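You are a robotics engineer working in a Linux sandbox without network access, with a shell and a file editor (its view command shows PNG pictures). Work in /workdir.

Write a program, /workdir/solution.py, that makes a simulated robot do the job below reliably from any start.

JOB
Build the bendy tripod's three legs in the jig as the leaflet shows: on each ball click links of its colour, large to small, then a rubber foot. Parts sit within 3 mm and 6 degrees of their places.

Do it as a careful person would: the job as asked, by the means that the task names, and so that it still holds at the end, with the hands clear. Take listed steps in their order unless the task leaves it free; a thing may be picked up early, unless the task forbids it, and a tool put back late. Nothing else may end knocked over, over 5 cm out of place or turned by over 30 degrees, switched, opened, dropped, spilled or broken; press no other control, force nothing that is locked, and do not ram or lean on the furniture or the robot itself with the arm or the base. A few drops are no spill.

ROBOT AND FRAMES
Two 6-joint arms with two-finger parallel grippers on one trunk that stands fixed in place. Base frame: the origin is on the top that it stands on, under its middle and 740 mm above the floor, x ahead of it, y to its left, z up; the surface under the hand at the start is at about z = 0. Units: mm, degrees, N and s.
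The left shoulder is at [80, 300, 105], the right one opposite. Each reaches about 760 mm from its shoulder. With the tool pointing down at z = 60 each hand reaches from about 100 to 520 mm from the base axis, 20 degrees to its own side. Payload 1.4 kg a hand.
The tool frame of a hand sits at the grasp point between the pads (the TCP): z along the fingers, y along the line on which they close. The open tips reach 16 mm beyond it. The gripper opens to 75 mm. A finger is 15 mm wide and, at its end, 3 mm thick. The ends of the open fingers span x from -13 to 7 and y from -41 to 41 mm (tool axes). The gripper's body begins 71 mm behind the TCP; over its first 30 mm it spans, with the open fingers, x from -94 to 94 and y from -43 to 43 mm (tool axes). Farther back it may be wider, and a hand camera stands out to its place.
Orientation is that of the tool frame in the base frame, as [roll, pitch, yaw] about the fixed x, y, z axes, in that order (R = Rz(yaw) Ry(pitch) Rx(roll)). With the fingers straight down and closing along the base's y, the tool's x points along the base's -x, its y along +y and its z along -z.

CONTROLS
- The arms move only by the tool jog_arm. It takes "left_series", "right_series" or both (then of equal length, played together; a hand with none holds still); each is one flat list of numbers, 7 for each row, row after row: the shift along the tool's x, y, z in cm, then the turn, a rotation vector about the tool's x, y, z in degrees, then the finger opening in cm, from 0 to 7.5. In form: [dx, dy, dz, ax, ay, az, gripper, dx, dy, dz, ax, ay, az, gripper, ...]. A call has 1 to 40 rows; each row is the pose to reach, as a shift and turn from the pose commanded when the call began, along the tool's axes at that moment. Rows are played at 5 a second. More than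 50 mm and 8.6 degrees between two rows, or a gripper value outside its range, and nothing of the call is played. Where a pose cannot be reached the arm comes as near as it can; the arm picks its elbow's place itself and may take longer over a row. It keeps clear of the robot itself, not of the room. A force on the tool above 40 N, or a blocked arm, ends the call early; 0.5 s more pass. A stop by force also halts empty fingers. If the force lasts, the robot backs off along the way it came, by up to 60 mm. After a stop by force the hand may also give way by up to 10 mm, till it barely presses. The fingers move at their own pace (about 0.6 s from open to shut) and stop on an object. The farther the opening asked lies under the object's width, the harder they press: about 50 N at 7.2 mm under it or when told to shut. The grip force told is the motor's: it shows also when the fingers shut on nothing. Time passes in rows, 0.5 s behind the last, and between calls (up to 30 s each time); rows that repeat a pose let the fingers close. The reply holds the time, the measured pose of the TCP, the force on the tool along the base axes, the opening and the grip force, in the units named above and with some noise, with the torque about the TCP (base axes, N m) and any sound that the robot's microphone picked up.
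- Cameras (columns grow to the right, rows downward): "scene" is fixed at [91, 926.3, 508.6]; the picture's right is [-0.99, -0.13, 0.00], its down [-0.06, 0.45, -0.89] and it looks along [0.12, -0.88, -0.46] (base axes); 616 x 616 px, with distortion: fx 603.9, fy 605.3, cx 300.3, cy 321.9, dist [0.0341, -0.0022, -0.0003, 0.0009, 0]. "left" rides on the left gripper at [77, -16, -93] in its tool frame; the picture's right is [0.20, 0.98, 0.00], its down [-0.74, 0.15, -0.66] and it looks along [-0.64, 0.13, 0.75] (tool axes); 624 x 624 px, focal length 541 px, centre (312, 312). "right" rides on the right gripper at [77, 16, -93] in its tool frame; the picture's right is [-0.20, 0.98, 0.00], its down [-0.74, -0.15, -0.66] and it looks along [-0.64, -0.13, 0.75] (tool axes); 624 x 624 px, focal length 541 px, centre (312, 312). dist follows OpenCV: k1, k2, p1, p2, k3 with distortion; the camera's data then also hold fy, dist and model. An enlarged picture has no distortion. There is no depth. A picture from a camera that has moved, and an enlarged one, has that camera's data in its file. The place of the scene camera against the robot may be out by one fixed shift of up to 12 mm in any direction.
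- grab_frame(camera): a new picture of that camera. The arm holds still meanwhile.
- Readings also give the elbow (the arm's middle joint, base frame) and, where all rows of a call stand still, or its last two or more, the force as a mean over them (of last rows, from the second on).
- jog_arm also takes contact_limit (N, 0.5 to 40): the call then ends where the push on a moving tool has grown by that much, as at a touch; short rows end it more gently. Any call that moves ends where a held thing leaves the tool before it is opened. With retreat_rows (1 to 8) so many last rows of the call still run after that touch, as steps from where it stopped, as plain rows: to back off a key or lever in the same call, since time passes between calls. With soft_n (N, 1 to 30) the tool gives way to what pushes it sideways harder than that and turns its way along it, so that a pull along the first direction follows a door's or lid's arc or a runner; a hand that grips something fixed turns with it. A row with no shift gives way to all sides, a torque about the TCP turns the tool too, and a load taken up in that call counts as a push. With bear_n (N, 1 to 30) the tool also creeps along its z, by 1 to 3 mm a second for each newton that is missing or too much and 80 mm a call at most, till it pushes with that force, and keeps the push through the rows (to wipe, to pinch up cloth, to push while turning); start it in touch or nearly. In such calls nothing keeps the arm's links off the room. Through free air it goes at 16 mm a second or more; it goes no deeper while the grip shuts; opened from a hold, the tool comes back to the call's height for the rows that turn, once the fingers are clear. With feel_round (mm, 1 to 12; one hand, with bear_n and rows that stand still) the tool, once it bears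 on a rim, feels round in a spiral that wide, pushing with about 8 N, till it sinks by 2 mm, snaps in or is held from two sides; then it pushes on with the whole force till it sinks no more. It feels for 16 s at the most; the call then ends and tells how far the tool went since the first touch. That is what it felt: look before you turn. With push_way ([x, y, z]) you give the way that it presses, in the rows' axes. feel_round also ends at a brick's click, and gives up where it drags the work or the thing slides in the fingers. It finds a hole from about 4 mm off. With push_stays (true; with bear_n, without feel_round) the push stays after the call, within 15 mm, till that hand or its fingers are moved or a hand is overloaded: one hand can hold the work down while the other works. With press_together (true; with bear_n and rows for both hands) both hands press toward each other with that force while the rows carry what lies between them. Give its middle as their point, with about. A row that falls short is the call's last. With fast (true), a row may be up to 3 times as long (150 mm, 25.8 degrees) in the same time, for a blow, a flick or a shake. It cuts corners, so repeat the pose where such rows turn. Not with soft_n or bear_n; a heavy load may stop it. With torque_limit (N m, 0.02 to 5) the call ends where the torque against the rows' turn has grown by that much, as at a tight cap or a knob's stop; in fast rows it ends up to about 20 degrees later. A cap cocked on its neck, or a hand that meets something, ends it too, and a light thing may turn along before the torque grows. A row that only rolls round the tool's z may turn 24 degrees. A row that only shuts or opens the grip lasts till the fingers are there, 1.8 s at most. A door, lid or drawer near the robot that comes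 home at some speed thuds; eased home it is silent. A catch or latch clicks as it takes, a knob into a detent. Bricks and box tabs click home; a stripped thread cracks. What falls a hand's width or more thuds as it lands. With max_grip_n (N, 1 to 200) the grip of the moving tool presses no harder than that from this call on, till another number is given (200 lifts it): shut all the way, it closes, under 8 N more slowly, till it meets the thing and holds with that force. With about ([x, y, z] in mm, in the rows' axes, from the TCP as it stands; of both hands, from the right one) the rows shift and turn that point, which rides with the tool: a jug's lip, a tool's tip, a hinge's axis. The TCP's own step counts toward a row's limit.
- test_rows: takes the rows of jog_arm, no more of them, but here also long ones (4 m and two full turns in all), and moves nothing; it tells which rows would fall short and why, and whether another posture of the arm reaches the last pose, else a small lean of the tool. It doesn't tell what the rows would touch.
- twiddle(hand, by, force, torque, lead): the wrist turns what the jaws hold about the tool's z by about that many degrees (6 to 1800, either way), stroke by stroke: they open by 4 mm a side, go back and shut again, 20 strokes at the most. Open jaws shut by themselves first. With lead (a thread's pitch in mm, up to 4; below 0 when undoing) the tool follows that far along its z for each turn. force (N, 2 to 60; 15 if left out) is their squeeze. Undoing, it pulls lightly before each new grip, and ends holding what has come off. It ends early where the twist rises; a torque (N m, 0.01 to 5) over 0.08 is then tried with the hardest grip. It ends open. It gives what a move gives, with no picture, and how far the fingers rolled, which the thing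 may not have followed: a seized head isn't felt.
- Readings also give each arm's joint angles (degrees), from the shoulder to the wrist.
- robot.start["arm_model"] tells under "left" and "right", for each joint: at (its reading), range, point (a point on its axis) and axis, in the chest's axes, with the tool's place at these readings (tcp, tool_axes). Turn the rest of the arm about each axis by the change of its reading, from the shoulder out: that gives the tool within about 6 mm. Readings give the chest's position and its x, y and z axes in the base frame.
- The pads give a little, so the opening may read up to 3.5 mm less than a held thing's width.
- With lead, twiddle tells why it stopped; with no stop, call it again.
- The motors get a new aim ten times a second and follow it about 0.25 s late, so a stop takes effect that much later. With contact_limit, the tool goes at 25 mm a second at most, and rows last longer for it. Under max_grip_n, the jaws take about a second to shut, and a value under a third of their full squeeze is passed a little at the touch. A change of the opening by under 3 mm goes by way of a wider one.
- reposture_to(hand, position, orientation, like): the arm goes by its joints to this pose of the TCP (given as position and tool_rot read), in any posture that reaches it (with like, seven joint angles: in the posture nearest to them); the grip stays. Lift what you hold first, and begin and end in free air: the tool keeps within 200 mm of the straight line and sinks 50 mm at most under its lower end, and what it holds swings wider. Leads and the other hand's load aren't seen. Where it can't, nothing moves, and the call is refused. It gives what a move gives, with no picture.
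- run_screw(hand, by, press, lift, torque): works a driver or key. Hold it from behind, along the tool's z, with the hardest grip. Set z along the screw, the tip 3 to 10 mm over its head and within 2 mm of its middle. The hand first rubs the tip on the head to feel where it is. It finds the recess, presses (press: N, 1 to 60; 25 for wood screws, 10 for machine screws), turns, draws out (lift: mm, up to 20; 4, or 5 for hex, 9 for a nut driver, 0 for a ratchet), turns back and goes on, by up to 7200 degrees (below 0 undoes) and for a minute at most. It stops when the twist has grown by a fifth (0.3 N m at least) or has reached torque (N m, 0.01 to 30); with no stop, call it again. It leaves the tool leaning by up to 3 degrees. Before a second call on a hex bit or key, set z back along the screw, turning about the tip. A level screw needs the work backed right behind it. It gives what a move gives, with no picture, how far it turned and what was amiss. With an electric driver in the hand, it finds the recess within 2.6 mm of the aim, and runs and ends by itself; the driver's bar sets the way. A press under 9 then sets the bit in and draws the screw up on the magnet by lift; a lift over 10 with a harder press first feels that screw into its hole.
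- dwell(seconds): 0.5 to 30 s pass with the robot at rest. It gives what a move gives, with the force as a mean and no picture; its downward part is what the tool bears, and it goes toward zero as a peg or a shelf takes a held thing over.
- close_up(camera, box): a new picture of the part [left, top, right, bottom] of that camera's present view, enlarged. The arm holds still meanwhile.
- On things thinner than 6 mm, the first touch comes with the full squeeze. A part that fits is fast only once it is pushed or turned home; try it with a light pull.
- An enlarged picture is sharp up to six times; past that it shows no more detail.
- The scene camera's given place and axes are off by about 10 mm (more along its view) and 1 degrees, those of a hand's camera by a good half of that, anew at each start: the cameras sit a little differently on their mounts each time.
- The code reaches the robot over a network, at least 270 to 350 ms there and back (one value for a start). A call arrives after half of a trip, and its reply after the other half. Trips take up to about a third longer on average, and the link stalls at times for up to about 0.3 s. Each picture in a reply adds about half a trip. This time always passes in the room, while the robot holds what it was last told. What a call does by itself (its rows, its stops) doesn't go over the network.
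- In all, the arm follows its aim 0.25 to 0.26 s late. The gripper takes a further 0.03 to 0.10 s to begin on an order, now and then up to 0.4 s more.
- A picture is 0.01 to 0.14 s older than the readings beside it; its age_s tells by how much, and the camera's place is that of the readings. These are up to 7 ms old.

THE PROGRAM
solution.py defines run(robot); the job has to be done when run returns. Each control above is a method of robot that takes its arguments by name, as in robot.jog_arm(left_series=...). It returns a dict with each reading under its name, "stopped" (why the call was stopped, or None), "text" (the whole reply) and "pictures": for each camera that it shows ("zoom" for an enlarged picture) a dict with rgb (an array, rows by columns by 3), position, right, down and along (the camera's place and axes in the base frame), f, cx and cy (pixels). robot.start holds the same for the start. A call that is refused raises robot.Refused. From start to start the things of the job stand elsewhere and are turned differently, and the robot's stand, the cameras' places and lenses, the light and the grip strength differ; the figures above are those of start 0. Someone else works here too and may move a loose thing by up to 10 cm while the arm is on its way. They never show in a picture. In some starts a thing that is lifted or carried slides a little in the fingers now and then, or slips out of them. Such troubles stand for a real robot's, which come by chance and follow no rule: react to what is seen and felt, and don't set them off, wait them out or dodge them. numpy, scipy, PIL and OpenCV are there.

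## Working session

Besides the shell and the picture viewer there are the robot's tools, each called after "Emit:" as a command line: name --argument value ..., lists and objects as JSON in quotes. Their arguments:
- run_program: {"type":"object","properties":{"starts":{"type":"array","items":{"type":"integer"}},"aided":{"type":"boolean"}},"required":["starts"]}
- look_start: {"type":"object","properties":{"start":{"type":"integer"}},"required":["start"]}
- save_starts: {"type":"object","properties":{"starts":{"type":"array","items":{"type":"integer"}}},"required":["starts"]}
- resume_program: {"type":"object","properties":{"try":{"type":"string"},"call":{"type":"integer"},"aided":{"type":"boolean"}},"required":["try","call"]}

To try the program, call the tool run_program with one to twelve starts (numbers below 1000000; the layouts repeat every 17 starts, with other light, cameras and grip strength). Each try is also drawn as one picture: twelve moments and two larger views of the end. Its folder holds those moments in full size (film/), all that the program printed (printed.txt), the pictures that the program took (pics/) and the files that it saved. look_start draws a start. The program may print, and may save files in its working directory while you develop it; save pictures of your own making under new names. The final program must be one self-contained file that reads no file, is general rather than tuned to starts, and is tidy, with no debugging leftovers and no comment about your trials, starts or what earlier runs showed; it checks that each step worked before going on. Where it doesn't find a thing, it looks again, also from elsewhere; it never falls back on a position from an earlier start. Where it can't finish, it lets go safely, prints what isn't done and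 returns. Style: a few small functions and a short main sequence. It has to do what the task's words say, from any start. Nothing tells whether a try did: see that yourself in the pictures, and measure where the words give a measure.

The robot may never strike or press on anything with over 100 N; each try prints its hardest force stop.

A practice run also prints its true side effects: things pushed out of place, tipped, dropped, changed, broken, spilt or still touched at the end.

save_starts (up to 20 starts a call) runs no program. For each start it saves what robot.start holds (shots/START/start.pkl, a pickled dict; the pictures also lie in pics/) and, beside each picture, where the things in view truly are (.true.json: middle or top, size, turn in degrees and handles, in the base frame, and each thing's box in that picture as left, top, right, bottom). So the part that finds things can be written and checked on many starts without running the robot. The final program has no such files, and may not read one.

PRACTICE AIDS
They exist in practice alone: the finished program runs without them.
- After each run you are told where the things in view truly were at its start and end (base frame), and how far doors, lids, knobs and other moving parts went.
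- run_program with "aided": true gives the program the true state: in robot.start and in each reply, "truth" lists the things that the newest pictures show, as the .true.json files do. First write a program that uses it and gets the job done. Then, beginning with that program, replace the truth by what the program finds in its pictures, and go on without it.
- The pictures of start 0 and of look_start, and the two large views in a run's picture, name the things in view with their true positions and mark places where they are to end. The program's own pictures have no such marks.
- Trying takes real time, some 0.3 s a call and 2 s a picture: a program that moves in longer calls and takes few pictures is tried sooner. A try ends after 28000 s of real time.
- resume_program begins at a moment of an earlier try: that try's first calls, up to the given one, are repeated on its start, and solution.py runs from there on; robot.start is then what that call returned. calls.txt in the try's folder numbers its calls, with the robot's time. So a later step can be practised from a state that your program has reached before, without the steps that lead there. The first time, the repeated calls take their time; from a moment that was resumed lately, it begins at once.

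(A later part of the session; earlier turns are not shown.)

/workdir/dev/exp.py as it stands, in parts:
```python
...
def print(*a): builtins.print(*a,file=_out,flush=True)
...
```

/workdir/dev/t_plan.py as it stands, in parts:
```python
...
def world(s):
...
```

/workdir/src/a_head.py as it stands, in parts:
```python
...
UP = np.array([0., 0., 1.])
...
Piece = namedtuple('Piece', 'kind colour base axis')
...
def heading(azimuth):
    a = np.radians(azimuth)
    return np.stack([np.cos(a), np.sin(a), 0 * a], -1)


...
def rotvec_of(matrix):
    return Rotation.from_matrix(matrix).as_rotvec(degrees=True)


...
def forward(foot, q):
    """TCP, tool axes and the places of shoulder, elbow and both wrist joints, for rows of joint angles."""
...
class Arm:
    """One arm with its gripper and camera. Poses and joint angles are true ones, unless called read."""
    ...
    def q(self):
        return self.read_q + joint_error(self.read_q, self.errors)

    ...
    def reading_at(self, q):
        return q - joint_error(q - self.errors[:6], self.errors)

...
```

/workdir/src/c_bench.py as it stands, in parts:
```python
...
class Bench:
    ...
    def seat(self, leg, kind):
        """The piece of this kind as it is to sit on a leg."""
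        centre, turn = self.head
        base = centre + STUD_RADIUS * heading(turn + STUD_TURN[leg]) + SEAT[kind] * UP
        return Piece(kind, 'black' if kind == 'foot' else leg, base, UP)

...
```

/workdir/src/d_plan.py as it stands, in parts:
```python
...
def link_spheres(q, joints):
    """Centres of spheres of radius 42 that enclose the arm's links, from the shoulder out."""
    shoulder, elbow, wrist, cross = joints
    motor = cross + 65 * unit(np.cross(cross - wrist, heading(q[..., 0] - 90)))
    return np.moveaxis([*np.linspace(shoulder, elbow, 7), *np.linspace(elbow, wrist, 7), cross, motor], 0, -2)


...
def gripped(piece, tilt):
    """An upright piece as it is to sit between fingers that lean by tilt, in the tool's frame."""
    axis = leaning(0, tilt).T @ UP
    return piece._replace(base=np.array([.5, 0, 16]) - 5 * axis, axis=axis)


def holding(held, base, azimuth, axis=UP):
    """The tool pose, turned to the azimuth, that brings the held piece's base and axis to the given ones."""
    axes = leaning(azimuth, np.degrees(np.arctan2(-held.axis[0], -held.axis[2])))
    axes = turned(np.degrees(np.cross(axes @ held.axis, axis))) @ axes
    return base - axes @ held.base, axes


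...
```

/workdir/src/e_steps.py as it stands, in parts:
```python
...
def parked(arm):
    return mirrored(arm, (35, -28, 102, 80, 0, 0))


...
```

```bash
cd /workdir && cat src/d_plan.py src/e_steps.py
```

```text
# ---------------------------------------------------------------- planning

Approach = namedtuple('Approach', 'cost azimuth away')
TILTS = (15, 20, 25, 30, 35)
HIGH_WAY, LOW_WAY = (30, 62), (44, 30)      # ways out from a part: back and up
PICK_SLACK, RELEASE_SLACK = 18, 11          # how much wider than a part the fingers open


def hand_spheres(arm, opening, held):
    """The hand, and what it holds, as rows of x, y, z and radius in the tool's frame."""
    fingers = [(x, sign * (opening / 2 + y), z, 0) for z, back, thick in FINGER for sign in (-1, 1)
               for y, count in ((0, 2), (thick, 2 + int((6 - back) / 12))) for x in np.linspace(back, 6, count)]
    body = [(x, y, -83, 14) for x in np.linspace(-82, -5, 5) for y in (-29, -10, 10, 29)]
    motor = [(-44, 0, z, 31) for z in (-110, -140, -170, -195)]
    camera = np.linspace((89, -18 * arm.sign, -105, 19), (-15, 0, -128, 6), 7)
    load = [(*(held.base + h * held.axis), WIDTH[held.kind] / 2) for h in (12, 30)] if held else []
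    return np.array([*fingers, *body, *motor, *camera, *load], float)


def link_spheres(q, joints):
    """Centres of spheres of radius 42 that enclose the arm's links, from the shoulder out."""
    shoulder, elbow, wrist, cross = joints
    motor = cross + 65 * unit(np.cross(cross - wrist, heading(q[..., 0] - 90)))
    return np.moveaxis([*np.linspace(shoulder, elbow, 7), *np.linspace(elbow, wrist, 7), cross, motor], 0, -2)


def clearance(bench, arm, q, opening, held=None, spare=None, floor=-99):
    """For rows of joint angles, how near the arm comes to the things, to the other arm and to itself."""
    tcp, axes, joints = forward(arm.base, q)
    spheres = hand_spheres(arm, opening, held)
    hand, radius = tcp[:, None] + spheres[:, :3] @ axes.transpose(0, 2, 1), spheres[:, 3]
    links = link_spheres(q, joints)
    other = bench.arms[arm is bench.arms[0]]
    other_tcp, _, other_joints = forward(other.base, other.q)
    others = np.vstack([link_spheres(other.q, other_joints), np.linspace(other_tcp, other_joints[3], 4),
                        other.foot + np.outer((20, 70), UP)])
    own = np.concatenate([links[:, :7], np.broadcast_to(arm.foot + np.outer((20, 70), UP), (len(q), 2, 3))], 1)
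    bulk = radius > 0
    gaps = [bench.distance(hand, spare) - radius, bench.distance(links) - 42, hand[..., 2] - radius - floor,
            (hand[..., 2] - radius)[:, spheres[:, 2] < -40],
            np.linalg.norm(hand[:, bulk, None] - own[:, None], axis=3).min(2) - radius[bulk] - 42,
            np.linalg.norm(np.hstack([hand[:, ::4], links])[:, :, None] - others, axis=3).min(2) - 85]
    return np.hstack(gaps).min(1)


def gripped(piece, tilt):
    """An upright piece as it is to sit between fingers that lean by tilt, in the tool's frame."""
    axis = leaning(0, tilt).T @ UP
    return piece._replace(base=np.array([.5, 0, 16]) - 5 * axis, axis=axis)


def holding(held, base, azimuth, axis=UP):
    """The tool pose, turned to the azimuth, that brings the held piece's base and axis to the given ones."""
    axes = leaning(azimuth, np.degrees(np.arctan2(-held.axis[0], -held.axis[2])))
    axes = turned(np.degrees(np.cross(axes @ held.axis, axis))) @ axes
    return base - axes @ held.base, axes


def approach(bench, arm, held, base, slack, ways=(HIGH_WAY,)):
    """The best azimuth and way out for taking or leaving a piece at base; its cost is infinite if there is none."""
    best = Approach(np.inf, None, None)
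    swivel = np.arange(-105., 106., 15.)
    azimuth = azimuth_of(base - arm.base) + swivel
    tcp, axes = holding(held, base, azimuth)
    for rank, (back, up) in enumerate(ways):
        away = up * UP - back * heading(azimuth)
        stops = tcp[:, None] + np.stack([0 * away, away / 3, away * 2 / 3, away, 0 * away + 32 * UP], 1)
        q = inverse(arm.base, stops, axes[:, None])
        usable = np.flatnonzero(arm.reaches(q).all(1))
        if len(usable):
            room = clearance(bench, arm, q[usable].reshape(-1, 6), WIDTH[held.kind] + slack, spare=base).reshape(-1, 5).min(1)
            lens = stops[usable, 4] + axes[usable] @ arm.given_mount[0]
            sight = bench.distance(np.linspace(lens, base + 5 * UP, 16)[:-2], base).min(0)
            cost = (np.where(room < 3, np.inf, (np.maximum(15 - room, 0) / 4) ** 2) + np.maximum(12 - sight, 0) / 4
                    + (swivel[usable] / 50) ** 2 + rank / 2)
            if cost.min() < best.cost:
                best = Approach(cost.min(), azimuth[usable[cost.argmin()]], away[usable[cost.argmin()]])
    return best


def taking(bench, arm, piece, tilt):
    return approach(bench, arm, gripped(piece, tilt), piece.base, PICK_SLACK)


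def mounting(bench, arm, held, seat):
    return approach(bench, arm, held, seat.base, RELEASE_SLACK, (HIGH_WAY, LOW_WAY))


def options(bench, cost):
    """Every (cost, arm, tilt), the cheapest first; a moderate lean is preferred."""
    return sorted([(cost(arm, tilt) + ((tilt - 22) / 8) ** 2, arm, tilt) for arm in bench.arms for tilt in TILTS],
                  key=lambda option: option[0])


def free_spot(bench, piece, giver, tilt, taker, next_tilt):
    """A roomy place on the table where one arm can leave a piece and the other, or the same, take it."""
    bare = cv2.distanceTransform((bench.ground > 0).astype(np.uint8), cv2.DIST_L2, 5) * CELL
    spots = MAP_POINTS[::6, ::6][bare[::6, ::6] > 35]
    reach = np.array([np.linalg.norm(spots - arm.base, axis=1) for arm in (giver, taker)])
    merit = np.minimum(bench.distance(spots), 90) - .4 * np.maximum(abs(reach - 310) - 90, 0).sum(0)
    merit -= .03 * np.linalg.norm(spots - piece.base, axis=1)
    best = np.inf, None
    for rank, spot in enumerate(spots[np.argsort(-merit)[:20]]):
        moved = piece._replace(base=spot, axis=UP)
        cost = taking(bench, giver, moved, tilt).cost + taking(bench, taker, moved, next_tilt).cost + rank / 10
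        best = min(best, (cost, spot), key=lambda entry: entry[0])
    if best[1] is None:
        raise Setback(f'there is no free place for the {name(piece)}')
    return best[1]


def route(bench, arm, goal):
    """Joint angles to pass through on the way to the goal, well clear of everything."""
    def room(q):
        return clearance(bench, arm, q, max(arm.width, arm.opening), arm.held, floor=42)

    azimuth, radius, height = np.array(list(itertools.product(range(-100, 101, 20), (150, 220, 300, 380), (110, 175, 240))), float).T
    nodes = inverse(arm.base, arm.base + radius[:, None] * heading(azimuth) + height[:, None] * UP, leaning(azimuth, 25))
    nodes = nodes[arm.reaches(nodes)]
    nodes = np.vstack([arm.q, goal, nodes[room(nodes) > 25]])
    tcps = forward(arm.base, nodes)[0]
    length = np.linalg.norm(tcps - tcps[:, None], axis=2) + np.linalg.norm(nodes - nodes[:, None], axis=2) + 60
    cost, known, least = length.copy(), set(), min(4, room(nodes[:2]).min() - 1)
    while True:
        previous = dijkstra(cost, indices=0, return_predecessors=True)[1]
        if previous[1] < 0:
            raise Setback(f'the {arm.side} arm finds no free way')
        path = [1]
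        while path[0] != 0:
            path.insert(0, previous[path[0]])
        unknown = set(zip(path, path[1:])) - known
        if not unknown:
            return nodes[path[1:]]
        for a, b in unknown:
            gaps = room(np.linspace(nodes[a], nodes[b], int(length[a, b] / 18)))
            cost[a, b] *= np.inf if gaps.min() < least else 1 + .04 * np.mean(np.maximum(25 - gaps, 0) ** 2)
        known |= unknown


# ---------------------------------------------------------------- the steps

# Postures of the left arm in which its camera looks down from high up: opening, base joint angles, other joints.
SWEEPS = ((0., (50, 10, -30, -70), (-37, 93, 79, -16, -108)),
          (75., (-46, -11, 29, 69, 104), (-36, 95, 81, -43, -105)),
          (75., (95, 50, 5, -40), (-40, 110, 80, -35, -105)))


def mirrored(arm, q):
    return np.array(q, float) * (arm.sign, 1, 1, 1, arm.sign, arm.sign)


def parked(arm):
    return mirrored(arm, (35, -28, 102, 80, 0, 0))


def sweep(arm):
    """Yields views of the table from above. The arm must be parked, and is so again once all are taken."""
    for opening, swings, posture in SWEEPS:
        arm.opening = opening
        for swing in swings:
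            arm.swing_to(mirrored(arm, (swing, *posture)))
            yield arm.look()
    arm.swing_to(mirrored(arm, (45, *SWEEPS[1][2])))
    arm.swing_to(parked(arm))


def survey(bench):
    for arm in bench.arms:
        arm.slide_to(arm.foot + 180 * heading(arm.q[0]) + 225 * UP, leaning(arm.q[0], 22), pace=1)
        arm.swing_to(parked(arm))
    bench.take_stock([view for arm in bench.arms for view in sweep(arm)])


def park(bench, arm):
    if abs(arm.q - parked(arm)).max() > 8:
        for q in route(bench, arm, parked(arm)):
            arm.swing_to(q)


def travel(bench, arm, tcp, axes):
    """Brings the tool to a pose in free air, with the other arm parked."""
    park(bench, bench.arms[arm is bench.arms[0]])
    for q in route(bench, arm, inverse(arm.base, tcp, axes)):
        arm.swing_to(q)
    if np.linalg.norm(arm.pose[0] - tcp) > 4:
        arm.slide_to(tcp, axes)


def search(bench, kind, colour):
    """Looks over the table again for a part that is not where it was."""
    for arm in bench.arms:
        for each in bench.arms:
            park(bench, each)
        for view in sweep(arm):
            bench.see_parts(view)
        if bench.loose(kind, colour):
            return
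    raise Setback(f'the {name(Piece(kind, colour, None, None))} was not found')


def measure(bench, view, mark, near, search):
    """The marked part, fitted anew near a known pose; None if it does not show there."""
    in_front = [piece for piece in bench.legs() + [other.piece for other in bench.loose() if other is not mark]
                if np.linalg.norm(middle(piece) - view.place) < np.linalg.norm(middle(near) - view.place)]
    view = view.aim().hide(in_front)
    (piece,), (support,), (shown,) = fit(view, [near], (search, search, search / 2, .3, .3, .3), search)
    return piece if shown > .3 and support > .55 and filled(view, piece) > .4 else None


def measure_held(arm, view, search):
    """Brings the pose of the part between the fingers up to date."""
    hand = view.from_tool()
    fits = [fit(hand, [arm.held], (1, .7, 1, .3, .5, .3), play=1)]
    if fits[0].support[0] < .8:
        fits += [fit(hand, [carried(arm.held, np.zeros(3), turned([0, lean, 0]))], (4, 1, 4, 1, 5, 1), search)
                 for lean in (0, -8, 8)]
    arm.held = max(fits, key=lambda found: found.support[0]).pieces[0]


def measure_legs(bench, view, search):
    """Fits all that is built; returns piece, support and shown share by leg and kind."""
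    arm = view.aim().arm
    view = view.hide([carried(arm.held, *arm.pose)] if arm.held else [])
    found = fit(view, bench.legs(), (search, search, search / 2, .5, .5, 1), search)
    keys = [(leg, piece.kind) for leg in STUD_TURN for piece in bench.leg(leg)]
    return dict(zip(keys, zip(*found)))


def pick(bench, arm, mark, tilt):
    """Takes an upright part by its body, and lifts it."""
    piece, held = mark.piece, gripped(mark.piece, tilt)
    plan = taking(bench, arm, piece, tilt)
    arm.opening = WIDTH[piece.kind] + PICK_SLACK
    tcp, axes = holding(held, piece.base, plan.azimuth)
    travel(bench, arm, tcp + plan.away, axes)
    view, known = arm.look(), bench.loose()
    bench.see_parts(view)
    bench.calibrate()
    if bench.loose() != known:
        raise Setback('a part has been moved')
    for share, search, within in ((.3, 10, None), (0, 4, 1.)):
        piece = measure(bench, view, mark, piece, search)
        if piece is None:
            mark.there = False
            arm.slide_to(tcp + plan.away, axes)
            bench.see_parts(arm.look())
            raise Setback(f'the {name(mark.piece)} has gone from its place')
        tcp, axes = holding(held, piece.base, plan.azimuth)
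        if share:
            arm.slide_to(tcp + .8 * plan.away, axes, 2)
        arm.slide_to(tcp + share * plan.away, axes, within or 1.5)
        view = arm.look() if share else None
    here, now = arm.pose
    arm.set_fingers(0)
    if abs(arm.width - WIDTH[piece.kind]) > 2:
        arm.set_fingers(WIDTH[piece.kind] + PICK_SLACK)
        arm.slide_to(tcp + plan.away, axes)
        raise Setback(f'the fingers did not close on the {name(piece)}')
    mark.there = False
    arm.held = piece._replace(base=(piece.base - here) @ now * (1, 0, 1), axis=UP @ now)
    arm.slide_to(tcp + plan.away + 8 * UP, axes)
    measure_held(arm, arm.look(), 4)


def press(arm, tcp, limit):
    """Lowers the tool over tcp till a snap, or till the command leads the tool by limit; then eases off."""
    arm.sounds.clear()
    start, sent, lead = arm.pose[0], np.zeros(3), np.zeros(3)
    while not any('snap' in sound for sound in arm.sounds) and lead[2] > -limit and arm.pose[0][2] > tcp[2] - 8:
        step = np.r_[(tcp - arm.pose[0])[:2] * (1 if lead[2] > -4 else .3), -3]
        arm.nudge(step)
        sent += step
        lead = sent - (arm.pose[0] - start)
    arm.nudge(-lead * (0, 0, 1))
    return any('snap' in sound for sound in arm.sounds)


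def let_go(arm, away):
    tcp, axes = arm.pose
    width, arm.held = WIDTH[arm.held.kind], None
    arm.set_fingers(width + RELEASE_SLACK)
    arm.slide_to(tcp + away, axes)


def set_down(bench, arm, spot):
    """Leaves the held part upright on the table."""
    piece = arm.held._replace(base=spot, axis=UP)
    plan = approach(bench, arm, arm.held, spot, RELEASE_SLACK)
    tcp, axes = holding(arm.held, spot, plan.azimuth)
    travel(bench, arm, tcp + plan.away + 8 * UP, axes)
    measure_held(arm, arm.look(), 8)
    tcp, axes = holding(arm.held, spot, plan.azimuth)
    arm.slide_to(tcp + 20 * UP, axes)
    arm.slide_to(tcp + 7 * UP, axes, 2)
    press(arm, tcp, 6)
    let_go(arm, plan.away)
    bench.marks.append(Mark(piece, []))


def click_on(bench, arm, leg):
    """Lines the held part up with the ball on top of a leg, presses it on and lets go."""
    kind, under = arm.held.kind, bench.leg(leg)[-1].kind
    seat = bench.seat(leg, kind)
    plan = mounting(bench, arm, arm.held, seat)
    if plan.cost == np.inf:
        raise Setback(f'the {arm.side} arm cannot bring the {name(seat)} to its ball')
    entry = SEAT[under] + sum(BALL[under]) - SEAT[kind]
    travel(bench, arm, *holding(arm.held, seat.base + 32 * UP, plan.azimuth))
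    for search, gap in ((12, 12), (3, 1.5)):
        view = arm.look()
        measure_held(arm, view, 8)
        found = measure_legs(bench, view, search)
        if search > 5:
            for mark in bench.studs:
                mark.sightings.append(sighting(view, found[mark.piece.colour, 'stud'][0]))
            bench.calibrate()
            measure_held(arm, view, 8)
            found = measure_legs(bench, view, 5)
        below, support, shown = found[leg, under]
        if support < .5 or shown < .25:
            raise Setback(f'the ball for the {name(seat)} does not show')
        tcp, axes = holding(arm.held, below.base + (SEAT[kind] - SEAT[under]) * below.axis, plan.azimuth, below.axis)
        arm.slide_to(tcp + (entry + gap) * UP, axes, .7)
    snapped = press(arm, tcp, 45)
    let_go(arm, plan.away)
    if not snapped:
        raise Setback(f'the {name(seat)} did not snap on')
    bench.built[leg] += 1
    measure_legs(bench, arm.look(), 5)


def add_piece(bench, leg, kind):
    """One go at the next piece of a leg: mounts it, or brings it to where an arm can take it and mount it."""
    seat = bench.seat(leg, kind)
    if not bench.loose(kind, seat.colour):
        search(bench, kind, seat.colour)
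    put = options(bench, lambda arm, tilt: mounting(bench, arm, gripped(seat, tilt), seat).cost)
    takes = [(*option, mark) for mark in bench.loose(kind, seat.colour)
             for option in options(bench, lambda arm, tilt: taking(bench, arm, mark.piece, tilt).cost)]
    cost, arm, tilt, mark = min([(take[0] + put_cost, *take[1:]) for take in takes for put_cost, *how in put
                                 if tuple(how) == take[1:3]], key=lambda option: option[0])
    first = min(takes, key=lambda option: option[0])
    if first[0] + put[0][0] == np.inf:
        raise Setback(f'the {name(seat)} is out of reach')
    if cost < first[0] + put[0][0] + 9:
        pick(bench, arm, mark, tilt)
        click_on(bench, arm, leg)
    else:
        _, arm, tilt, mark = first
        spot = free_spot(bench, mark.piece, arm, tilt, *put[0][1:])
        pick(bench, arm, mark, tilt)
        set_down(bench, arm, spot)


def run(robot):
    bench = Bench(robot)
    survey(bench)
    order = sorted(STUD_TURN, key=lambda leg: -bench.seat(leg, 'stud').base[0])
    for level, kind in enumerate(KINDS):
        for leg in order:
            for _ in range(5):
                try:
                    add_piece(bench, leg, kind)
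                except Setback as setback:
                    print(setback)
                    if 'moved' not in str(setback) and 'gone' not in str(setback):
                        return
                if bench.built[leg] > level:
                    break
    for arm in bench.arms:
        park(bench, arm)
```

```bash
cd /workdir && cat dev/hook.py dev/off.py dev/t_plan.py dev/t_survey.py dev/mk.sh dev/mont.py; cat lay.py
```

```text
# ======================= dev hook (not part of the final program)
import pickle as _pk, time as _time, traceback as _tb
np.set_printoptions(precision=1, suppress=True, linewidth=220)
_dbg = open('dbg.txt', 'w'); _LOG = []; _FITS = []
def dbg(*a): print(len(_LOG) - 1, *a, file=_dbg, flush=True)
class _Proxy:
    def __init__(s, robot):
        s.robot = robot; s.start = robot.start; s.Refused = robot.Refused; _LOG.append(('start', {}, s.strip(robot.start)))
    def strip(s, r):
        r = dict(r); r['pictures'] = {k: {a: b for a, b in p.items() if a != 'rgb'} for k, p in (r.get('pictures') or {}).items()}; return r
    def __getattr__(s, n):
        def call(**k):
            r = getattr(s.robot, n)(**k); _LOG.append((n, k, s.strip(r)))
            snd = [l for l in r['text'].splitlines() if l.startswith('heard')]
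            if snd or r.get('stopped'): dbg('   !!', r.get('stopped'), snd)
            return r
        return call
_run = run
def run(robot):
    t = _time.process_time()
    try: _run(_Proxy(robot))
    except Exception: dbg(_tb.format_exc()); raise
    finally:
        _pk.dump((_LOG, _FITS), open('log.pkl', 'wb')); dbg('cpu', round(_time.process_time() - t), 'clock', [r['clock'] for _, _, r in _LOG if 'clock' in r][-1])
"""offline helpers: load a run's log with pictures"""
import pickle, glob, cv2, numpy as np, types, sys, time
def load(run):
    L, F = pickle.load(open(run + '/log.pkl', 'rb'))
    files = {}
    for f in sorted(glob.glob(run + '/pics/*.png'), key=lambda f: int(f.split('/')[-1].split('_')[0])): files.setdefault(f.split('_')[-1][:-4], []).append(f)
    for n, k, r in L:
        for cam, p in r['pictures'].items():
            if files.get(cam): p['file'] = files[cam].pop(0)
    return L, F
def pic(p):
    p = dict(p); p['rgb'] = cv2.imread(p['file'])[..., ::-1].copy(); return p
def src(*names):
    g = {}
    for n in names: exec(compile(open('/workdir/src/' + n + '.py').read(), n, 'exec'), g)
    return g
def truth(L, upto=None):
    T = {}
    for n, k, r in L[:upto]:
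        for t in r.get('truth') or []: T.setdefault((t['name'], tuple(t['centre'])), t)
    return list(T.values())
def views(g, L, upto=None):
    robot = types.SimpleNamespace(start=L[0][2]); arms = [g['Arm'](robot, s) for s in ('left', 'right')]; V = []
    for n, k, r in L[1:upto]:
        if n == 'grab_frame':
            a = arms[k['camera'] == 'right']; rr = {'pictures': {a.side: pic(r['pictures'][a.side])}}
            robot.grab_frame = lambda camera: rr; V.append(a.look())
        elif 'clock' in r:
            for a in arms: a.note(r)
    return arms, V
def draw(g, v, pieces, gamma=.7, im=None, col=(0, 255, 0)):
    if im is None: im = ((v.image[..., ::-1] / 255) ** gamma * 255).astype(np.uint8).copy()
    for pts, n, _ in g['visible_outlines'](v, pieces):
        for u in v.project(pts): cv2.circle(im, tuple(np.round(u * 16).astype(int)), 10, col, -1, cv2.LINE_AA, 4)
    return im
def mont(ims, n, size=None, out='/workdir/pics/a.png'):
    if size: ims = [cv2.resize(i, (size, size), interpolation=cv2.INTER_AREA) for i in ims]
    ims = list(ims)
    while len(ims) % n: ims.append(np.zeros_like(ims[0]))
    cv2.imwrite(out, np.vstack([np.hstack(ims[i:i + n]) for i in range(0, len(ims), n)]))
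np.set_printoptions(precision=1, suppress=True, linewidth=220)
import sys,json; sys.path.insert(0,'/workdir/dev'); from off import *
g=src('a_head','b_vision','c_bench','d_plan','e_steps'); UP=g['UP']; Piece=g['Piece']; Mark=g['Mark']
def world(s):
    st=pickle.load(open(f'shots/{s}/start.pkl','rb')); T={}
    for f in glob.glob(f'shots/{s}/pics/*.true.json'):
        for t in json.load(open(f))['things']: T[t['name'],tuple(t['centre'])]=t
    b=g['Bench'](types.SimpleNamespace(start=st))
    for t in T.values():
        w=t['name'].split(); c=np.array([*t['centre'][:2],0.])
        if w[-1]=='link': b.marks.append(Mark(Piece(w[0],w[1],c,UP),[]))
        if w[-1]=='foot': b.marks.append(Mark(Piece('foot','black',c,UP),[]))
        if w[-1]=='head': b.studs=[Mark(Piece('stud',k,c+31*g['heading'](t['yaw']+90.+a),UP),[]) for k,a in g['STUD_TURN'].items()]
        if w[-1]=='leaflet': b.leaflet=c-96.5*g['heading'](t['yaw']+90.),t['yaw']+90.
    P=g['MAP_POINTS']; b.ground=np.where((b.distance(P)>0)&(abs(P[...,1])<560)&(P[...,0]>90)&(P[...,0]<650),1,-1)
    return b
def put(arm,q): arm.read_pose=g['forward'](arm.foot,arm.reading_at(q))[:2]
if __name__=='__main__':
  for s in map(int,sys.argv[1:]):
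    b=world(s); out=[]; t0=time.time()
    for a in b.arms: put(a,g['parked'](a))
    def go(arm,tcp,axes):
        o=b.arms[arm is b.arms[0]]; put(o,g['parked'](o)); R=g['route'](b,arm,g['inverse'](arm.base,tcp,axes)); path=np.vstack([np.linspace(x,y,30) for x,y in zip([arm.q,*R],R)])
        out.append(f"v{len(R)-1}/{g['clearance'](b,arm,path,50,arm.held).min():.0f}"); put(arm,R[-1])
    def pick(b,arm,mark,tilt):
        p=g['taking'](b,arm,mark.piece,tilt); h=g['gripped'](mark.piece,tilt); out.append(f"|{mark.piece.kind[0]}{mark.piece.colour[0]} {arm.side[0].upper()}{tilt} {p.azimuth-g['azimuth_of'](mark.piece.base-arm.base):.0f}:{p.cost:.1f}")
        tcp,ax=g['holding'](h,mark.piece.base,p.azimuth); arm.width=arm.opening=50; go(arm,tcp+p.away,ax); arm.held=h; mark.there=False; arm.width=30; arm.opening=0; put(arm,g['inverse'](arm.base,tcp+p.away+8*UP,ax))
    def click(b,arm,leg):
        seat=b.seat(leg,arm.held.kind); p=g['mounting'](b,arm,arm.held,seat); out.append(f">{p.azimuth-g['azimuth_of'](seat.base-arm.base):.0f}:{p.cost:.1f}")
        go(arm,*g['holding'](arm.held,seat.base+32*UP,p.azimuth)); tcp,ax=g['holding'](arm.held,seat.base,p.azimuth); put(arm,g['inverse'](arm.base,tcp+p.away,ax)); arm.held=None; b.built[leg]+=1
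    def down(b,arm,spot): out.append(f'RELAY{spot[:2]}'); b.marks.append(Mark(arm.held._replace(base=spot,axis=UP),[])); arm.held=None
    def search(b,k,c): b.built[leg]+=1; raise g['Setback']('')
    g.update(pick=pick,click_on=click,set_down=down,search=search)
    for lv,kind in enumerate(g['KINDS']):
        for leg in sorted(g['STUD_TURN'],key=lambda leg:-b.seat(leg,'stud').base[0]):
            for i in range(3):
                try: g['add_piece'](b,leg,kind)
                except g['Setback'] as e:
                    if str(e): out.append('!!'+str(e)); b.built[leg]+=1
                if b.built[leg]>lv: break
    txt=' '.join(out).split('|'); import re
    odd=[t for t in txt if '!!' in t or 'RELAY' in t or any(float(x)>3.5 for x in re.findall(r':([\d.]+)',t)) or any(int(x)<9 for x in re.findall(r'/(-?\d+)',t))]
    print(s,round(time.time()-t0),'s',len(txt)-1,'|'.join(odd))
import sys; sys.path.insert(0,'/workdir/dev'); from off import *
g=src('a_head','b_vision','c_bench'); maps=[]
for run in sys.argv[1:]:
    L,_=load(run); T=truth(L); t0=time.time(); arms,V=views(g,L)
    for a in arms:
        a.fingertips=g['find_fingertips']([v for v in V if v.arm is a and v.width<20])+g['find_fingertips']([v for v in V if v.arm is a and v.width>20])
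    g['calibrate_roughly'](arms,V); t1=time.time()-t0; rough=[a.errors[:6] for a in arms]
    found=[(sc,p,v) for v in V for sc,p in g['standing_pieces'](v.aim())]; A=g['landmarks'](found,18); M=g['wanted'](A); P=g['calibrate'](arms,M)
    print('   rough',round(t1),*rough,'extra',[(p.kind,p.colour,p.base[:2].round().tolist(),len(s)) for p,s in A if not any(p is m[0] for m in M)])
    out=[]
    for p,(_,s) in zip(P,M):
        c=[np.array(t['centre'][:2]) for t in T if t['name']==g['name'](p)]
        if c: out.append(f"{p.kind[0]}{p.colour[0]}{len(s)}:{min(np.linalg.norm(p.base[:2]-x) for x in c):.1f}")
    ground=g['table_map']([v.aim() for v in V]); lf=g['find_leaflet'](ground); maps.append(((ground+1)*127).astype(np.uint8))
    h=[t for t in T if 'head' in t['name']][0]; l=[t for t in T if 'leaf' in t['name']][0]
    print(run,round(time.time()-t0),'s',len(P),' '.join(out)); studs=[p for p in P if p.kind=='stud']
    print('   head',g['head_pose'](studs),h['centre'],h['yaw'],[len(s) for p,s in M if p.kind=='stud'],'leaf',lf,np.array(l['centre'])-96.5*g['heading'](l['yaw']+90),l['yaw']+90)
    pickle.dump(([a.errors for a in arms],[tuple(p) for p in P],g['head_pose'](studs)),open(run+'/survey.pkl','wb'))
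cv2.imwrite('pics/a.png',np.hstack(maps))
cd /workdir; cat "$@" > solution.py; python3 -m py_compile solution.py
import cv2,glob,numpy as np,sys
d=sys.argv[1]; n=int(sys.argv[2]); sz=int(sys.argv[3]); sel=sys.argv[4:]
f=sorted(x for x in glob.glob(d+'/pics/*.png') if not x.split('/')[-1].startswith('000'))
if len(sel)==1 and ':' in sel[0]: a,b=sel[0].split(':'); f=f[int(a):int(b)]
elif sel: f=[f[int(i)] for i in sel]
print([x.split('/')[-1] for x in f])
g=[cv2.resize(cv2.imread(x),(sz,sz),interpolation=cv2.INTER_CUBIC if sz>624 else cv2.INTER_AREA) for x in f]
for im,x in zip(g,f): cv2.putText(im,x.split('/')[-1][:-4],(3,14),0,0.5,(0,255,255),1)
while len(g)%n: g.append(np.zeros_like(g[0]))
cv2.imwrite('/workdir/pics/a.png',np.vstack([np.hstack(g[i:i+n]) for i in range(0,len(g),n)]))
import json,pickle,numpy as np,sys
for s in range(17):
    T={}
    for c in ['scene','left','right']:
        for t in json.load(open(f'shots/{s}/pics/000_{c}.true.json'))['things']:
            T[(t['name'],tuple(t['centre']))]=t
    d=pickle.load(open(f'shots/{s}/start.pkl','rb'))
    print('==',s,'cam',d['pictures']['scene']['position'],'f',d['pictures']['scene']['f'],'L',d['left_position'],d['left_tool_rot'],'R',d['right_position'],d['right_tool_rot'])
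    ab=lambda n:''.join(w[0] for w in n.split())
    print('  ',' '.join(f"{ab(n)}({c[0]:.0f},{c[1]:.0f})"+(f"y{t['yaw']:.0f}" if 'head' in n or 'leaf' in n or 'jig' in n else '') for (n,c),t in sorted(T.items())))
```

View /workdir/start0/pics/000_scene.png

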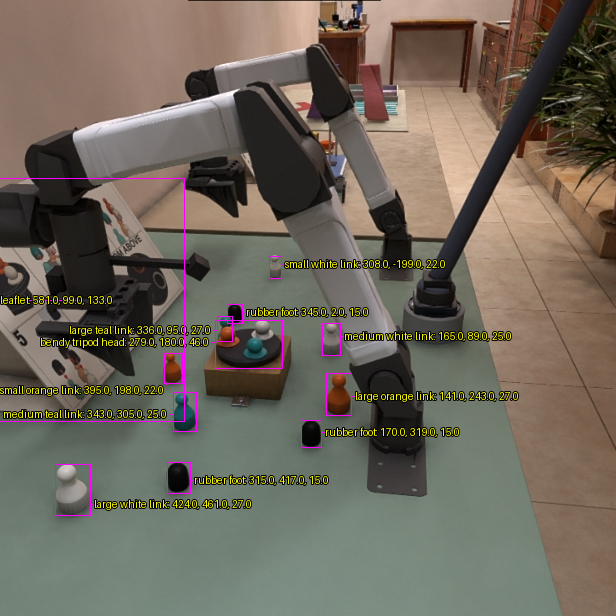

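```bash
cd /workdir && python3 lay.py | grep -v '^==' ; ls runs
```

```text
   bth(279,180)y-90 lol(141,243) ltl(336,95) lwl(424,461) l(581,99)y-93 mtl(343,305) mwl(165,89) rf(170,319) rf(315,417) rf(345,2) sol(395,198) swl(308,-199)
   bth(279,-20)y-90 lol(320,295) ltl(174,-389) lwl(116,35) l(557,-29)y-88 mol(341,-268) mtl(250,79) mwl(386,42) rf(200,297) rf(279,154) rf(340,-177) sol(175,-81) stl(183,-200) swl(276,-160)
   bth(279,-20)y-90 lol(255,236) ltl(379,-54) lwl(174,47) l(554,102)y-84 mol(364,209) mtl(244,367) mwl(334,-190) rf(238,112) rf(328,-275) rf(365,65) sol(231,-102) stl(170,-377) swl(408,-301)
   bth(229,130)y-90 lol(247,439) lwl(351,208) l(538,216)y-85 mol(220,-46) mtl(113,446) mwl(123,20) rf(147,396) rf(176,286) rf(453,-78) sol(245,242) stl(313,26) swl(347,80)
   bth(279,80)y-90 lol(117,157) ltl(412,-197) lwl(366,36) l(591,178)y-88 mol(283,-313) mtl(320,415) mwl(420,-44) rf(134,287) rf(213,-83) rf(317,477) sol(415,186) stl(451,23) swl(229,-273)
   bth(279,-20)y-90 lol(145,217) ltl(380,-50) lwl(211,353) l(591,-27)y-85 mol(280,168) mtl(151,-83) mwl(248,-330) rf(120,32) rf(205,-436) rf(428,270) sol(355,-188) stl(419,-172) swl(332,-391)
   bth(279,30)y-90 lol(324,281) ltl(305,-331) lwl(118,-11) l(571,105)y-92 mol(436,46) rf(157,197) rf(327,165) rf(467,-275) sol(221,-59) stl(395,102) swl(196,128)
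   bth(279,-20)y-90 lol(375,278) ltl(461,-201) lwl(176,25) l(572,80)y-89 mol(248,-226) mwl(459,-335) rf(163,188) rf(242,86) rf(268,-166) sol(354,83) stl(364,-19) swl(356,-202)
   bth(279,-20)y-90 lol(320,159) ltl(208,-286) lwl(292,229) l(564,-1)y-83 mol(312,-171) mtl(377,86) mwl(190,45) rf(303,-245) rf(514,267) sol(373,296) stl(372,-263) swl(407,-75)
   bth(229,130)y-90 ltl(202,-194) l(538,171)y-92 mol(311,315) mtl(144,158) mwl(232,-100) rf(214,350) rf(375,-80) sol(348,127) stl(151,79) swl(239,258)
   bth(279,-20)y-90 lol(408,359) ltl(365,-334) lwl(212,257) l(586,113)y-90 mol(237,-412) mtl(213,103) mwl(186,-395) rf(347,190) rf(353,-147) rf(403,-98) stl(313,-219) swl(246,170)
   bth(279,80)y-90 lol(134,141) ltl(276,-200) lwl(310,336) l(564,36)y-93 mol(317,-295) mtl(191,118) rf(157,403) rf(251,301) sol(341,499) stl(285,-119) swl(213,-55)
   bth(279,80)y-90 lol(149,194) lwl(404,212) l(565,159)y-88 mol(261,197) mtl(261,484) mwl(329,-85) rf(197,137) rf(239,-276) rf(326,270) sol(188,73) stl(357,-234) swl(404,49)
   bth(279,80)y-90 lol(317,260) ltl(133,43) lwl(201,200) l(588,83)y-86 mol(113,-126) mtl(176,106) mwl(300,-290) rf(229,509) rf(289,-172) rf(329,315) sol(198,400) stl(173,-90) swl(424,-30)
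   bth(279,130)y-90 ltl(340,3) lwl(307,484) l(588,197)y-94 mol(185,216) mtl(294,367) mwl(411,211) rf(133,42) rf(148,104) rf(365,285) sol(292,532) stl(424,54) swl(197,-54)
   bth(325,142)y-135 lol(381,361) ltl(213,25) lwl(368,-1) l(497,-102)y-136 mol(227,192) mtl(474,387) mwl(165,-40) rf(253,-10) rf(419,467) rf(569,309) sol(286,283) stl(155,111) swl(57,77)
   bth(279,80)y-90 lol(195,411) ltl(376,-17) lwl(420,128) l(583,-7)y-87 mol(200,-108) mtl(524,333) mwl(189,19) rf(338,185) rf(367,-112) rf(489,246) sol(235,240) stl(442,-203) swl(391,257)
002_start9
003_start9
004_start9
005_start5
006_start15
007_start1
007_start12
008_start1
009_start1
010_start1
011_start0
011_start14
011_start15
011_start3
011_start5
011_start7
012_start15
013_start0
013_start14
013_start3
013_start7
```

```bash
cd /workdir && export OMP_NUM_THREADS=1 && python3 - <<'E'
import re
s=open('src/d_plan.py').read()
s=s.replace("""    other_tcp, _, other_joints = forward(other.base, other.q)
    others = np.vstack([link_spheres(other.q, other_joints), np.linspace(other_tcp, other_joints[3], 4),""","""    other_tcp, _, other_joints = forward(other.base, parked(other))
    others = np.vstack([link_spheres(parked(other), other_joints), np.linspace(other_tcp, other_joints[3], 4),""")
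s=s.replace("    return np.hstack(gaps).min(1)","    global GAPS; GAPS = np.array([g.min(1) for g in gaps]).T\n    return np.hstack(gaps).min(1)")
open('src/d_plan.py','w').write(s)
E
cat > dev/t_why.py <<'E'
import sys; sys.path.insert(0,'/workdir/dev'); from t_plan import *
def why(b,arm,held,base,slack,way=(30,62)):
    sw=np.arange(-105.,106.,15.); az=g['azimuth_of'](base-arm.base)+sw; tcp,axes=g['holding'](held,base,az); back,up=way
    away=up*UP-back*g['heading'](az); stops=tcp[:,None]+np.stack([0*away,away/3,away*2/3,away,0*away+32*UP],1); q=g['inverse'](arm.base,stops,axes[:,None]); o=[]
    for i in range(len(sw)):
        r=arm.reading_at(q[i]) if not np.isnan(q[i]).any() else None
        if r is None: o.append(f'{sw[i]:.0f}:far'); continue
        bad=np.flatnonzero(((r<=g['LOWEST'])|(r>=g['HIGHEST'])).any(0))
        if len(bad): o.append(f'{sw[i]:.0f}:J{bad+1}'); continue
        g['clearance'](b,arm,q[i],g['WIDTH'][held.kind]+slack,spare=base); G=g['GAPS'].min(0); o.append(f"{sw[i]:.0f}:{'hlfbso'[G.argmin()]}{G.min():.0f}")
    return ' '.join(o)
if __name__=='__main__':
    b=world(int(sys.argv[1]))
    for a in b.arms: put(a,g['parked'](a))
    if sys.argv[2] in g['STUD_TURN']:
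        lv=g['KINDS'].index(sys.argv[3]); b.built={k:lv+1 for k in b.built}; b.built[sys.argv[2]]=lv; p=b.seat(sys.argv[2],sys.argv[3]); slack=11
    else:
        p=min((m.piece for m in b.marks),key=lambda p:np.hypot(*(p.base[:2]-np.array(sys.argv[2:4],float)))); slack=18; lv=g['KINDS'].index(p.kind); b.built={k:lv for k in b.built}
        b.marks=[m for m in b.marks if g['KINDS'].index(m.piece.kind)>=lv]
    for a in b.arms:
        for t in (0,10,15,25,35,45): print(a.side[0],t,why(b,a,g['gripped'](p,t),p.base,slack))
E
python3 dev/t_why.py 0 orange large; echo; python3 dev/t_why.py 0 141 243; echo;  python3 dev/t_why.py 0 orange foot
```

```text
l 0 -105:h0 -90:h0 -75:h0 -60:h1 -45:h5 -30:h5 -15:h7 0:h8 15:h7 30:h8 45:h7 60:h8 75:h5 90:h5 105:h2
l 10 -105:J[4] -90:h0 -75:h0 -60:h2 -45:h5 -30:h5 -15:h3 0:h5 15:h6 30:h7 45:h6 60:h3 75:h5 90:h6 105:J[4]
l 15 -105:J[4] -90:h4 -75:h0 -60:h2 -45:h5 -30:h5 -15:h2 0:h3 15:h5 30:h7 45:h4 60:h1 75:h4 90:h6 105:J[4]
l 25 -105:J[4 6] -90:J[4] -75:h2 -60:h0 -45:h1 -30:h6 -15:h2 0:h0 15:h1 30:h4 45:h0 60:h0 75:h5 90:J[4] 105:J[4 6]
l 35 -105:J[4 6] -90:J[4] -75:h2 -60:h0 -45:h0 -30:h0 -15:h2 0:h0 15:h0 30:h0 45:h0 60:h0 75:h2 90:J[4] 105:J[4 6]
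l 45 -105:J[4 6] -90:J[4 6] -75:J[4] -60:h0 -45:h0 -30:h0 -15:h1 0:h0 15:h0 30:h0 45:h0 60:h0 75:J[4] 90:J[4 6] 105:J[4 6]
r 0 -105:far -90:far -75:far -60:far -45:far -30:far -15:far 0:far 15:far 30:far 45:far 60:far 75:far 90:far 105:far
r 10 -105:far -90:far -75:far -60:far -45:far -30:far -15:far 0:far 15:far 30:far 45:far 60:far 75:far 90:far 105:far
r 15 -105:far -90:far -75:far -60:far -45:far -30:far -15:far 0:far 15:far 30:far 45:far 60:far 75:far 90:far 105:far
r 25 -105:far -90:far -75:far -60:far -45:far -30:far -15:far 0:far 15:far 30:far 45:far 60:far 75:far 90:far 105:far
r 35 -105:far -90:far -75:far -60:far -45:h0 -30:h0 -15:h3 0:h0 15:h0 30:h0 45:h4 60:far 75:far 90:far 105:far
r 45 -105:far -90:far -75:far -60:far -45:h0 -30:h0 -15:h0 0:h0 15:h0 30:h0 45:h6 60:far 75:far 90:far 105:far

l 0 -105:s-9 -90:s-4 -75:s-2 -60:s0 -45:s-5 -30:s-27 -15:s-52 0:s-42 15:s-17 30:s4 45:s5 60:s0 75:s-2 90:s-4 105:s-9
l 10 -105:J[6] -90:s-6 -75:s-7 -60:s-9 -45:s-9 -30:s-23 -15:s-50 0:s-43 15:s-19 30:s-5 45:s-9 60:s-9 75:s-7 90:s-6 105:J[6]
l 15 -105:J[4 6] -90:s-6 -75:s-9 -60:s-12 -45:s-15 -30:s-23 -15:s-46 0:s-43 15:s-22 30:s-12 45:s-15 60:s-12 75:s-9 90:s-6 105:J[4 6]
l 25 -105:J[4 6] -90:J[4 6] -75:J[4 6] -60:J[4] -45:J[4] -30:s-26 -15:s-39 0:s-43 15:s-25 30:s-26 45:J[4] 60:J[4] 75:J[4 6] 90:J[4 6] 105:J[4 6]
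l 35 -105:J[4 6] -90:J[4 6] -75:J[4 6] -60:J[4 6] -45:J[4 6] -30:J[4] -15:J[4] 0:J[2] 15:J[4] 30:J[4] 45:J[4 6] 60:J[4 6] 75:J[4 6] 90:J[4 6] 105:J[4 6]
l 45 -105:J[4 6] -90:J[4 6] -75:J[4 6] -60:J[4 6] -45:J[4 6] -30:J[4 6] -15:J[4 6] 0:J[1 2 4 6] 15:J[1 4 6] 30:J[1 4 6] 45:J[4 6] 60:J[4 6] 75:J[4 6] 90:J[4 6] 105:J[4 6]
r 0 -105:far -90:far -75:far -60:far -45:far -30:far -15:far 0:far 15:far 30:far 45:far 60:far 75:far 90:far 105:far
r 10 -105:far -90:far -75:far -60:far -45:far -30:far -15:far 0:far 15:far 30:far 45:far 60:far 75:far 90:far 105:far
r 15 -105:far -90:far -75:far -60:far -45:far -30:far -15:far 0:far 15:far 30:far 45:far 60:far 75:far 90:far 105:far
r 25 -105:far -90:far -75:far -60:far -45:far -30:o-40 -15:o-43 0:o-57 15:o-59 30:o-54 45:far 60:far 75:far 90:far 105:far
r 35 -105:far -90:far -75:far -60:o-48 -45:o-39 -30:o-37 -15:o-43 0:o-45 15:o-42 30:o-33 45:o-20 60:h-13 75:far 90:far 105:far
r 45 -105:far -90:far -75:far -60:o-51 -45:o-39 -30:o-36 -15:o-35 0:o-31 15:o-24 30:h-16 45:h-2 60:h-19 75:far 90:far 105:far

l 0 -105:J[4] -90:J[4] -75:J[4] -60:J[4] -45:J[4] -30:J[4] -15:J[4] 0:J[4] 15:J[4] 30:J[4] 45:J[4] 60:J[4] 75:J[4] 90:J[4] 105:J[4]
l 10 -105:J[4] -90:J[4] -75:J[4] -60:J[4] -45:J[4] -30:J[4] -15:J[4] 0:J[4] 15:J[4] 30:J[4] 45:J[4] 60:J[4] 75:J[4] 90:J[4] 105:J[4]
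l 15 -105:J[4] -90:J[4] -75:J[4] -60:J[4] -45:J[4] -30:J[4] -15:J[4] 0:J[4] 15:J[4] 30:J[4] 45:J[4] 60:J[4] 75:J[4] 90:J[4] 105:J[4]
l 25 -105:J[4 6] -90:J[4] -75:J[4] -60:J[4] -45:J[4] -30:J[4] -15:J[4] 0:h8 15:J[4] 30:J[4] 45:J[4] 60:J[4] 75:J[4] 90:J[4] 105:J[4 6]
l 35 -105:J[4 6] -90:J[4] -75:J[4] -60:J[4] -45:J[4] -30:h10 -15:h10 0:h3 15:h4 30:h7 45:J[4] 60:J[4] 75:J[4] 90:J[4] 105:J[4 6]
l 45 -105:J[4 6] -90:J[4 6] -75:J[4] -60:J[4] -45:J[4] -30:h3 -15:h7 0:h2 15:h0 30:h2 45:J[4] 60:J[4] 75:J[4] 90:J[4 6] 105:J[4 6]
r 0 -105:far -90:far -75:far -60:far -45:far -30:far -15:far 0:far 15:far 30:far 45:far 60:far 75:far 90:far 105:far
r 10 -105:far -90:far -75:far -60:far -45:far -30:far -15:far 0:far 15:far 30:far 45:far 60:far 75:far 90:far 105:far
r 15 -105:far -90:far -75:far -60:far -45:far -30:far -15:far 0:far 15:far 30:far 45:far 60:far 75:far 90:far 105:far
r 25 -105:far -90:far -75:far -60:far -45:far -30:far -15:far 0:far 15:far 30:far 45:far 60:far 75:far 90:far 105:far
r 35 -105:far -90:far -75:far -60:far -45:far -30:far -15:far 0:far 15:far 30:far 45:far 60:far 75:far 90:far 105:far
r 45 -105:far -90:far -75:far -60:far -45:far -30:far -15:h5 0:h2 15:h0 30:far 45:far 60:far 75:far 90:far 105:far
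```

```bash
cd /workdir && cat > dev/e7.py <<'E'


def run(robot):
    import pickle
    arm = Arm(robot, 'left'); out = []
    tcp0, now = arm.read_pose
    for az0 in (-35,):
      for r in (80, 100, 125, 150, 180):
        for tilt in (-25, -12, 0, 20):
            for sw in (-90, -60, -30, 0, 30, 60, 90):
                base = arm.foot + r * heading(az0)
                held = gripped(Piece('large', 'x', base, UP), tilt)
                tcp, axes = holding(held, base, az0 + sw)
                rows = []
                for p in (arm.foot + 280 * heading(az0) + 100 * UP, tcp + 45 * UP, tcp):
                    rows += [float(v) for v in (*((p - tcp0) @ now / 10), *rotvec_of(now.T @ axes), 5.)]
                try: t = robot.test_rows(left_series=rows)['text']
                except robot.Refused as e: t = 'REF ' + str(e)
                out.append((r, tilt, sw, tcp, axes, t))
    pickle.dump(out, open('probe.pkl', 'wb'))
E
sh dev/mk.sh src/a_head.py src/b_vision.py src/c_bench.py src/d_plan.py dev/e7.py
```

```text
(no output)
```

Emit:
run_program --starts '[1]' --aided true

```text
start 1: the program ran to its end; ended at 56 s after 140 calls; force stops 0; side effects: none; picture: runs/014_start1/film.png
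truly, at the start (base frame, mm): large orange link middle [320.0, 295.0, 27.0], turned -158.0 degrees; medium orange link middle [341.0, -268.0, 25.0], turned -100.0 degrees; small orange link middle [175.0, -81.0, 22.0], turned -15.0 degrees; rubber foot middle [340.0, -177.0, 15.0], turned -78.0 degrees; large teal link middle [174.0, -389.0, 27.0], turned -66.0 degrees; medium teal link middle [250.0, 79.0, 25.0], turned -116.0 degrees; small teal link middle [183.0, -200.0, 22.0], turned -129.0 degrees; rubber foot middle [200.0, 297.0, 15.0], turned -160.0 degrees; large white link middle [116.0, 35.0, 27.0], turned -31.0 degrees; medium white link middle [386.0, 42.0, 25.0], turned 163.0 degrees; small white link middle [276.0, -160.0, 22.0], turned -116.0 degrees; rubber foot middle [279.0, 154.0, 15.0], turned 170.0 degrees; leaflet middle [557.0, -29.0, 133.0], turned -88.0 degrees; bendy tripod head middle [279.0, -20.0, 46.0], turned -90.0 degrees
truly, at the end (base frame, mm): large orange link middle [320.0, 295.0, 27.0], turned -158.0 degrees; medium orange link middle [341.0, -268.0, 25.0], turned -100.0 degrees; small orange link middle [175.0, -81.0, 22.0], turned -15.0 degrees; rubber foot middle [340.0, -177.0, 15.0], turned -78.0 degrees; large teal link middle [174.0, -389.0, 27.0], turned -66.0 degrees; medium teal link middle [250.0, 79.0, 25.0], turned -116.0 degrees; small teal link middle [183.0, -200.0, 22.0], turned -129.0 degrees; rubber foot middle [200.0, 297.0, 15.0], turned -160.0 degrees; large white link middle [116.0, 35.0, 27.0], turned -31.0 degrees; medium white link middle [386.0, 42.0, 25.0], turned 163.0 degrees; small white link middle [276.0, -160.0, 22.0], turned -116.0 degrees; rubber foot middle [279.0, 154.0, 15.0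], turned 170.0 degrees; leaflet middle [557.0, -29.0, 133.0], turned -88.0 degrees; bendy tripod head middle [279.0, -20.0, 46.0], turned -90.0 degrees
```

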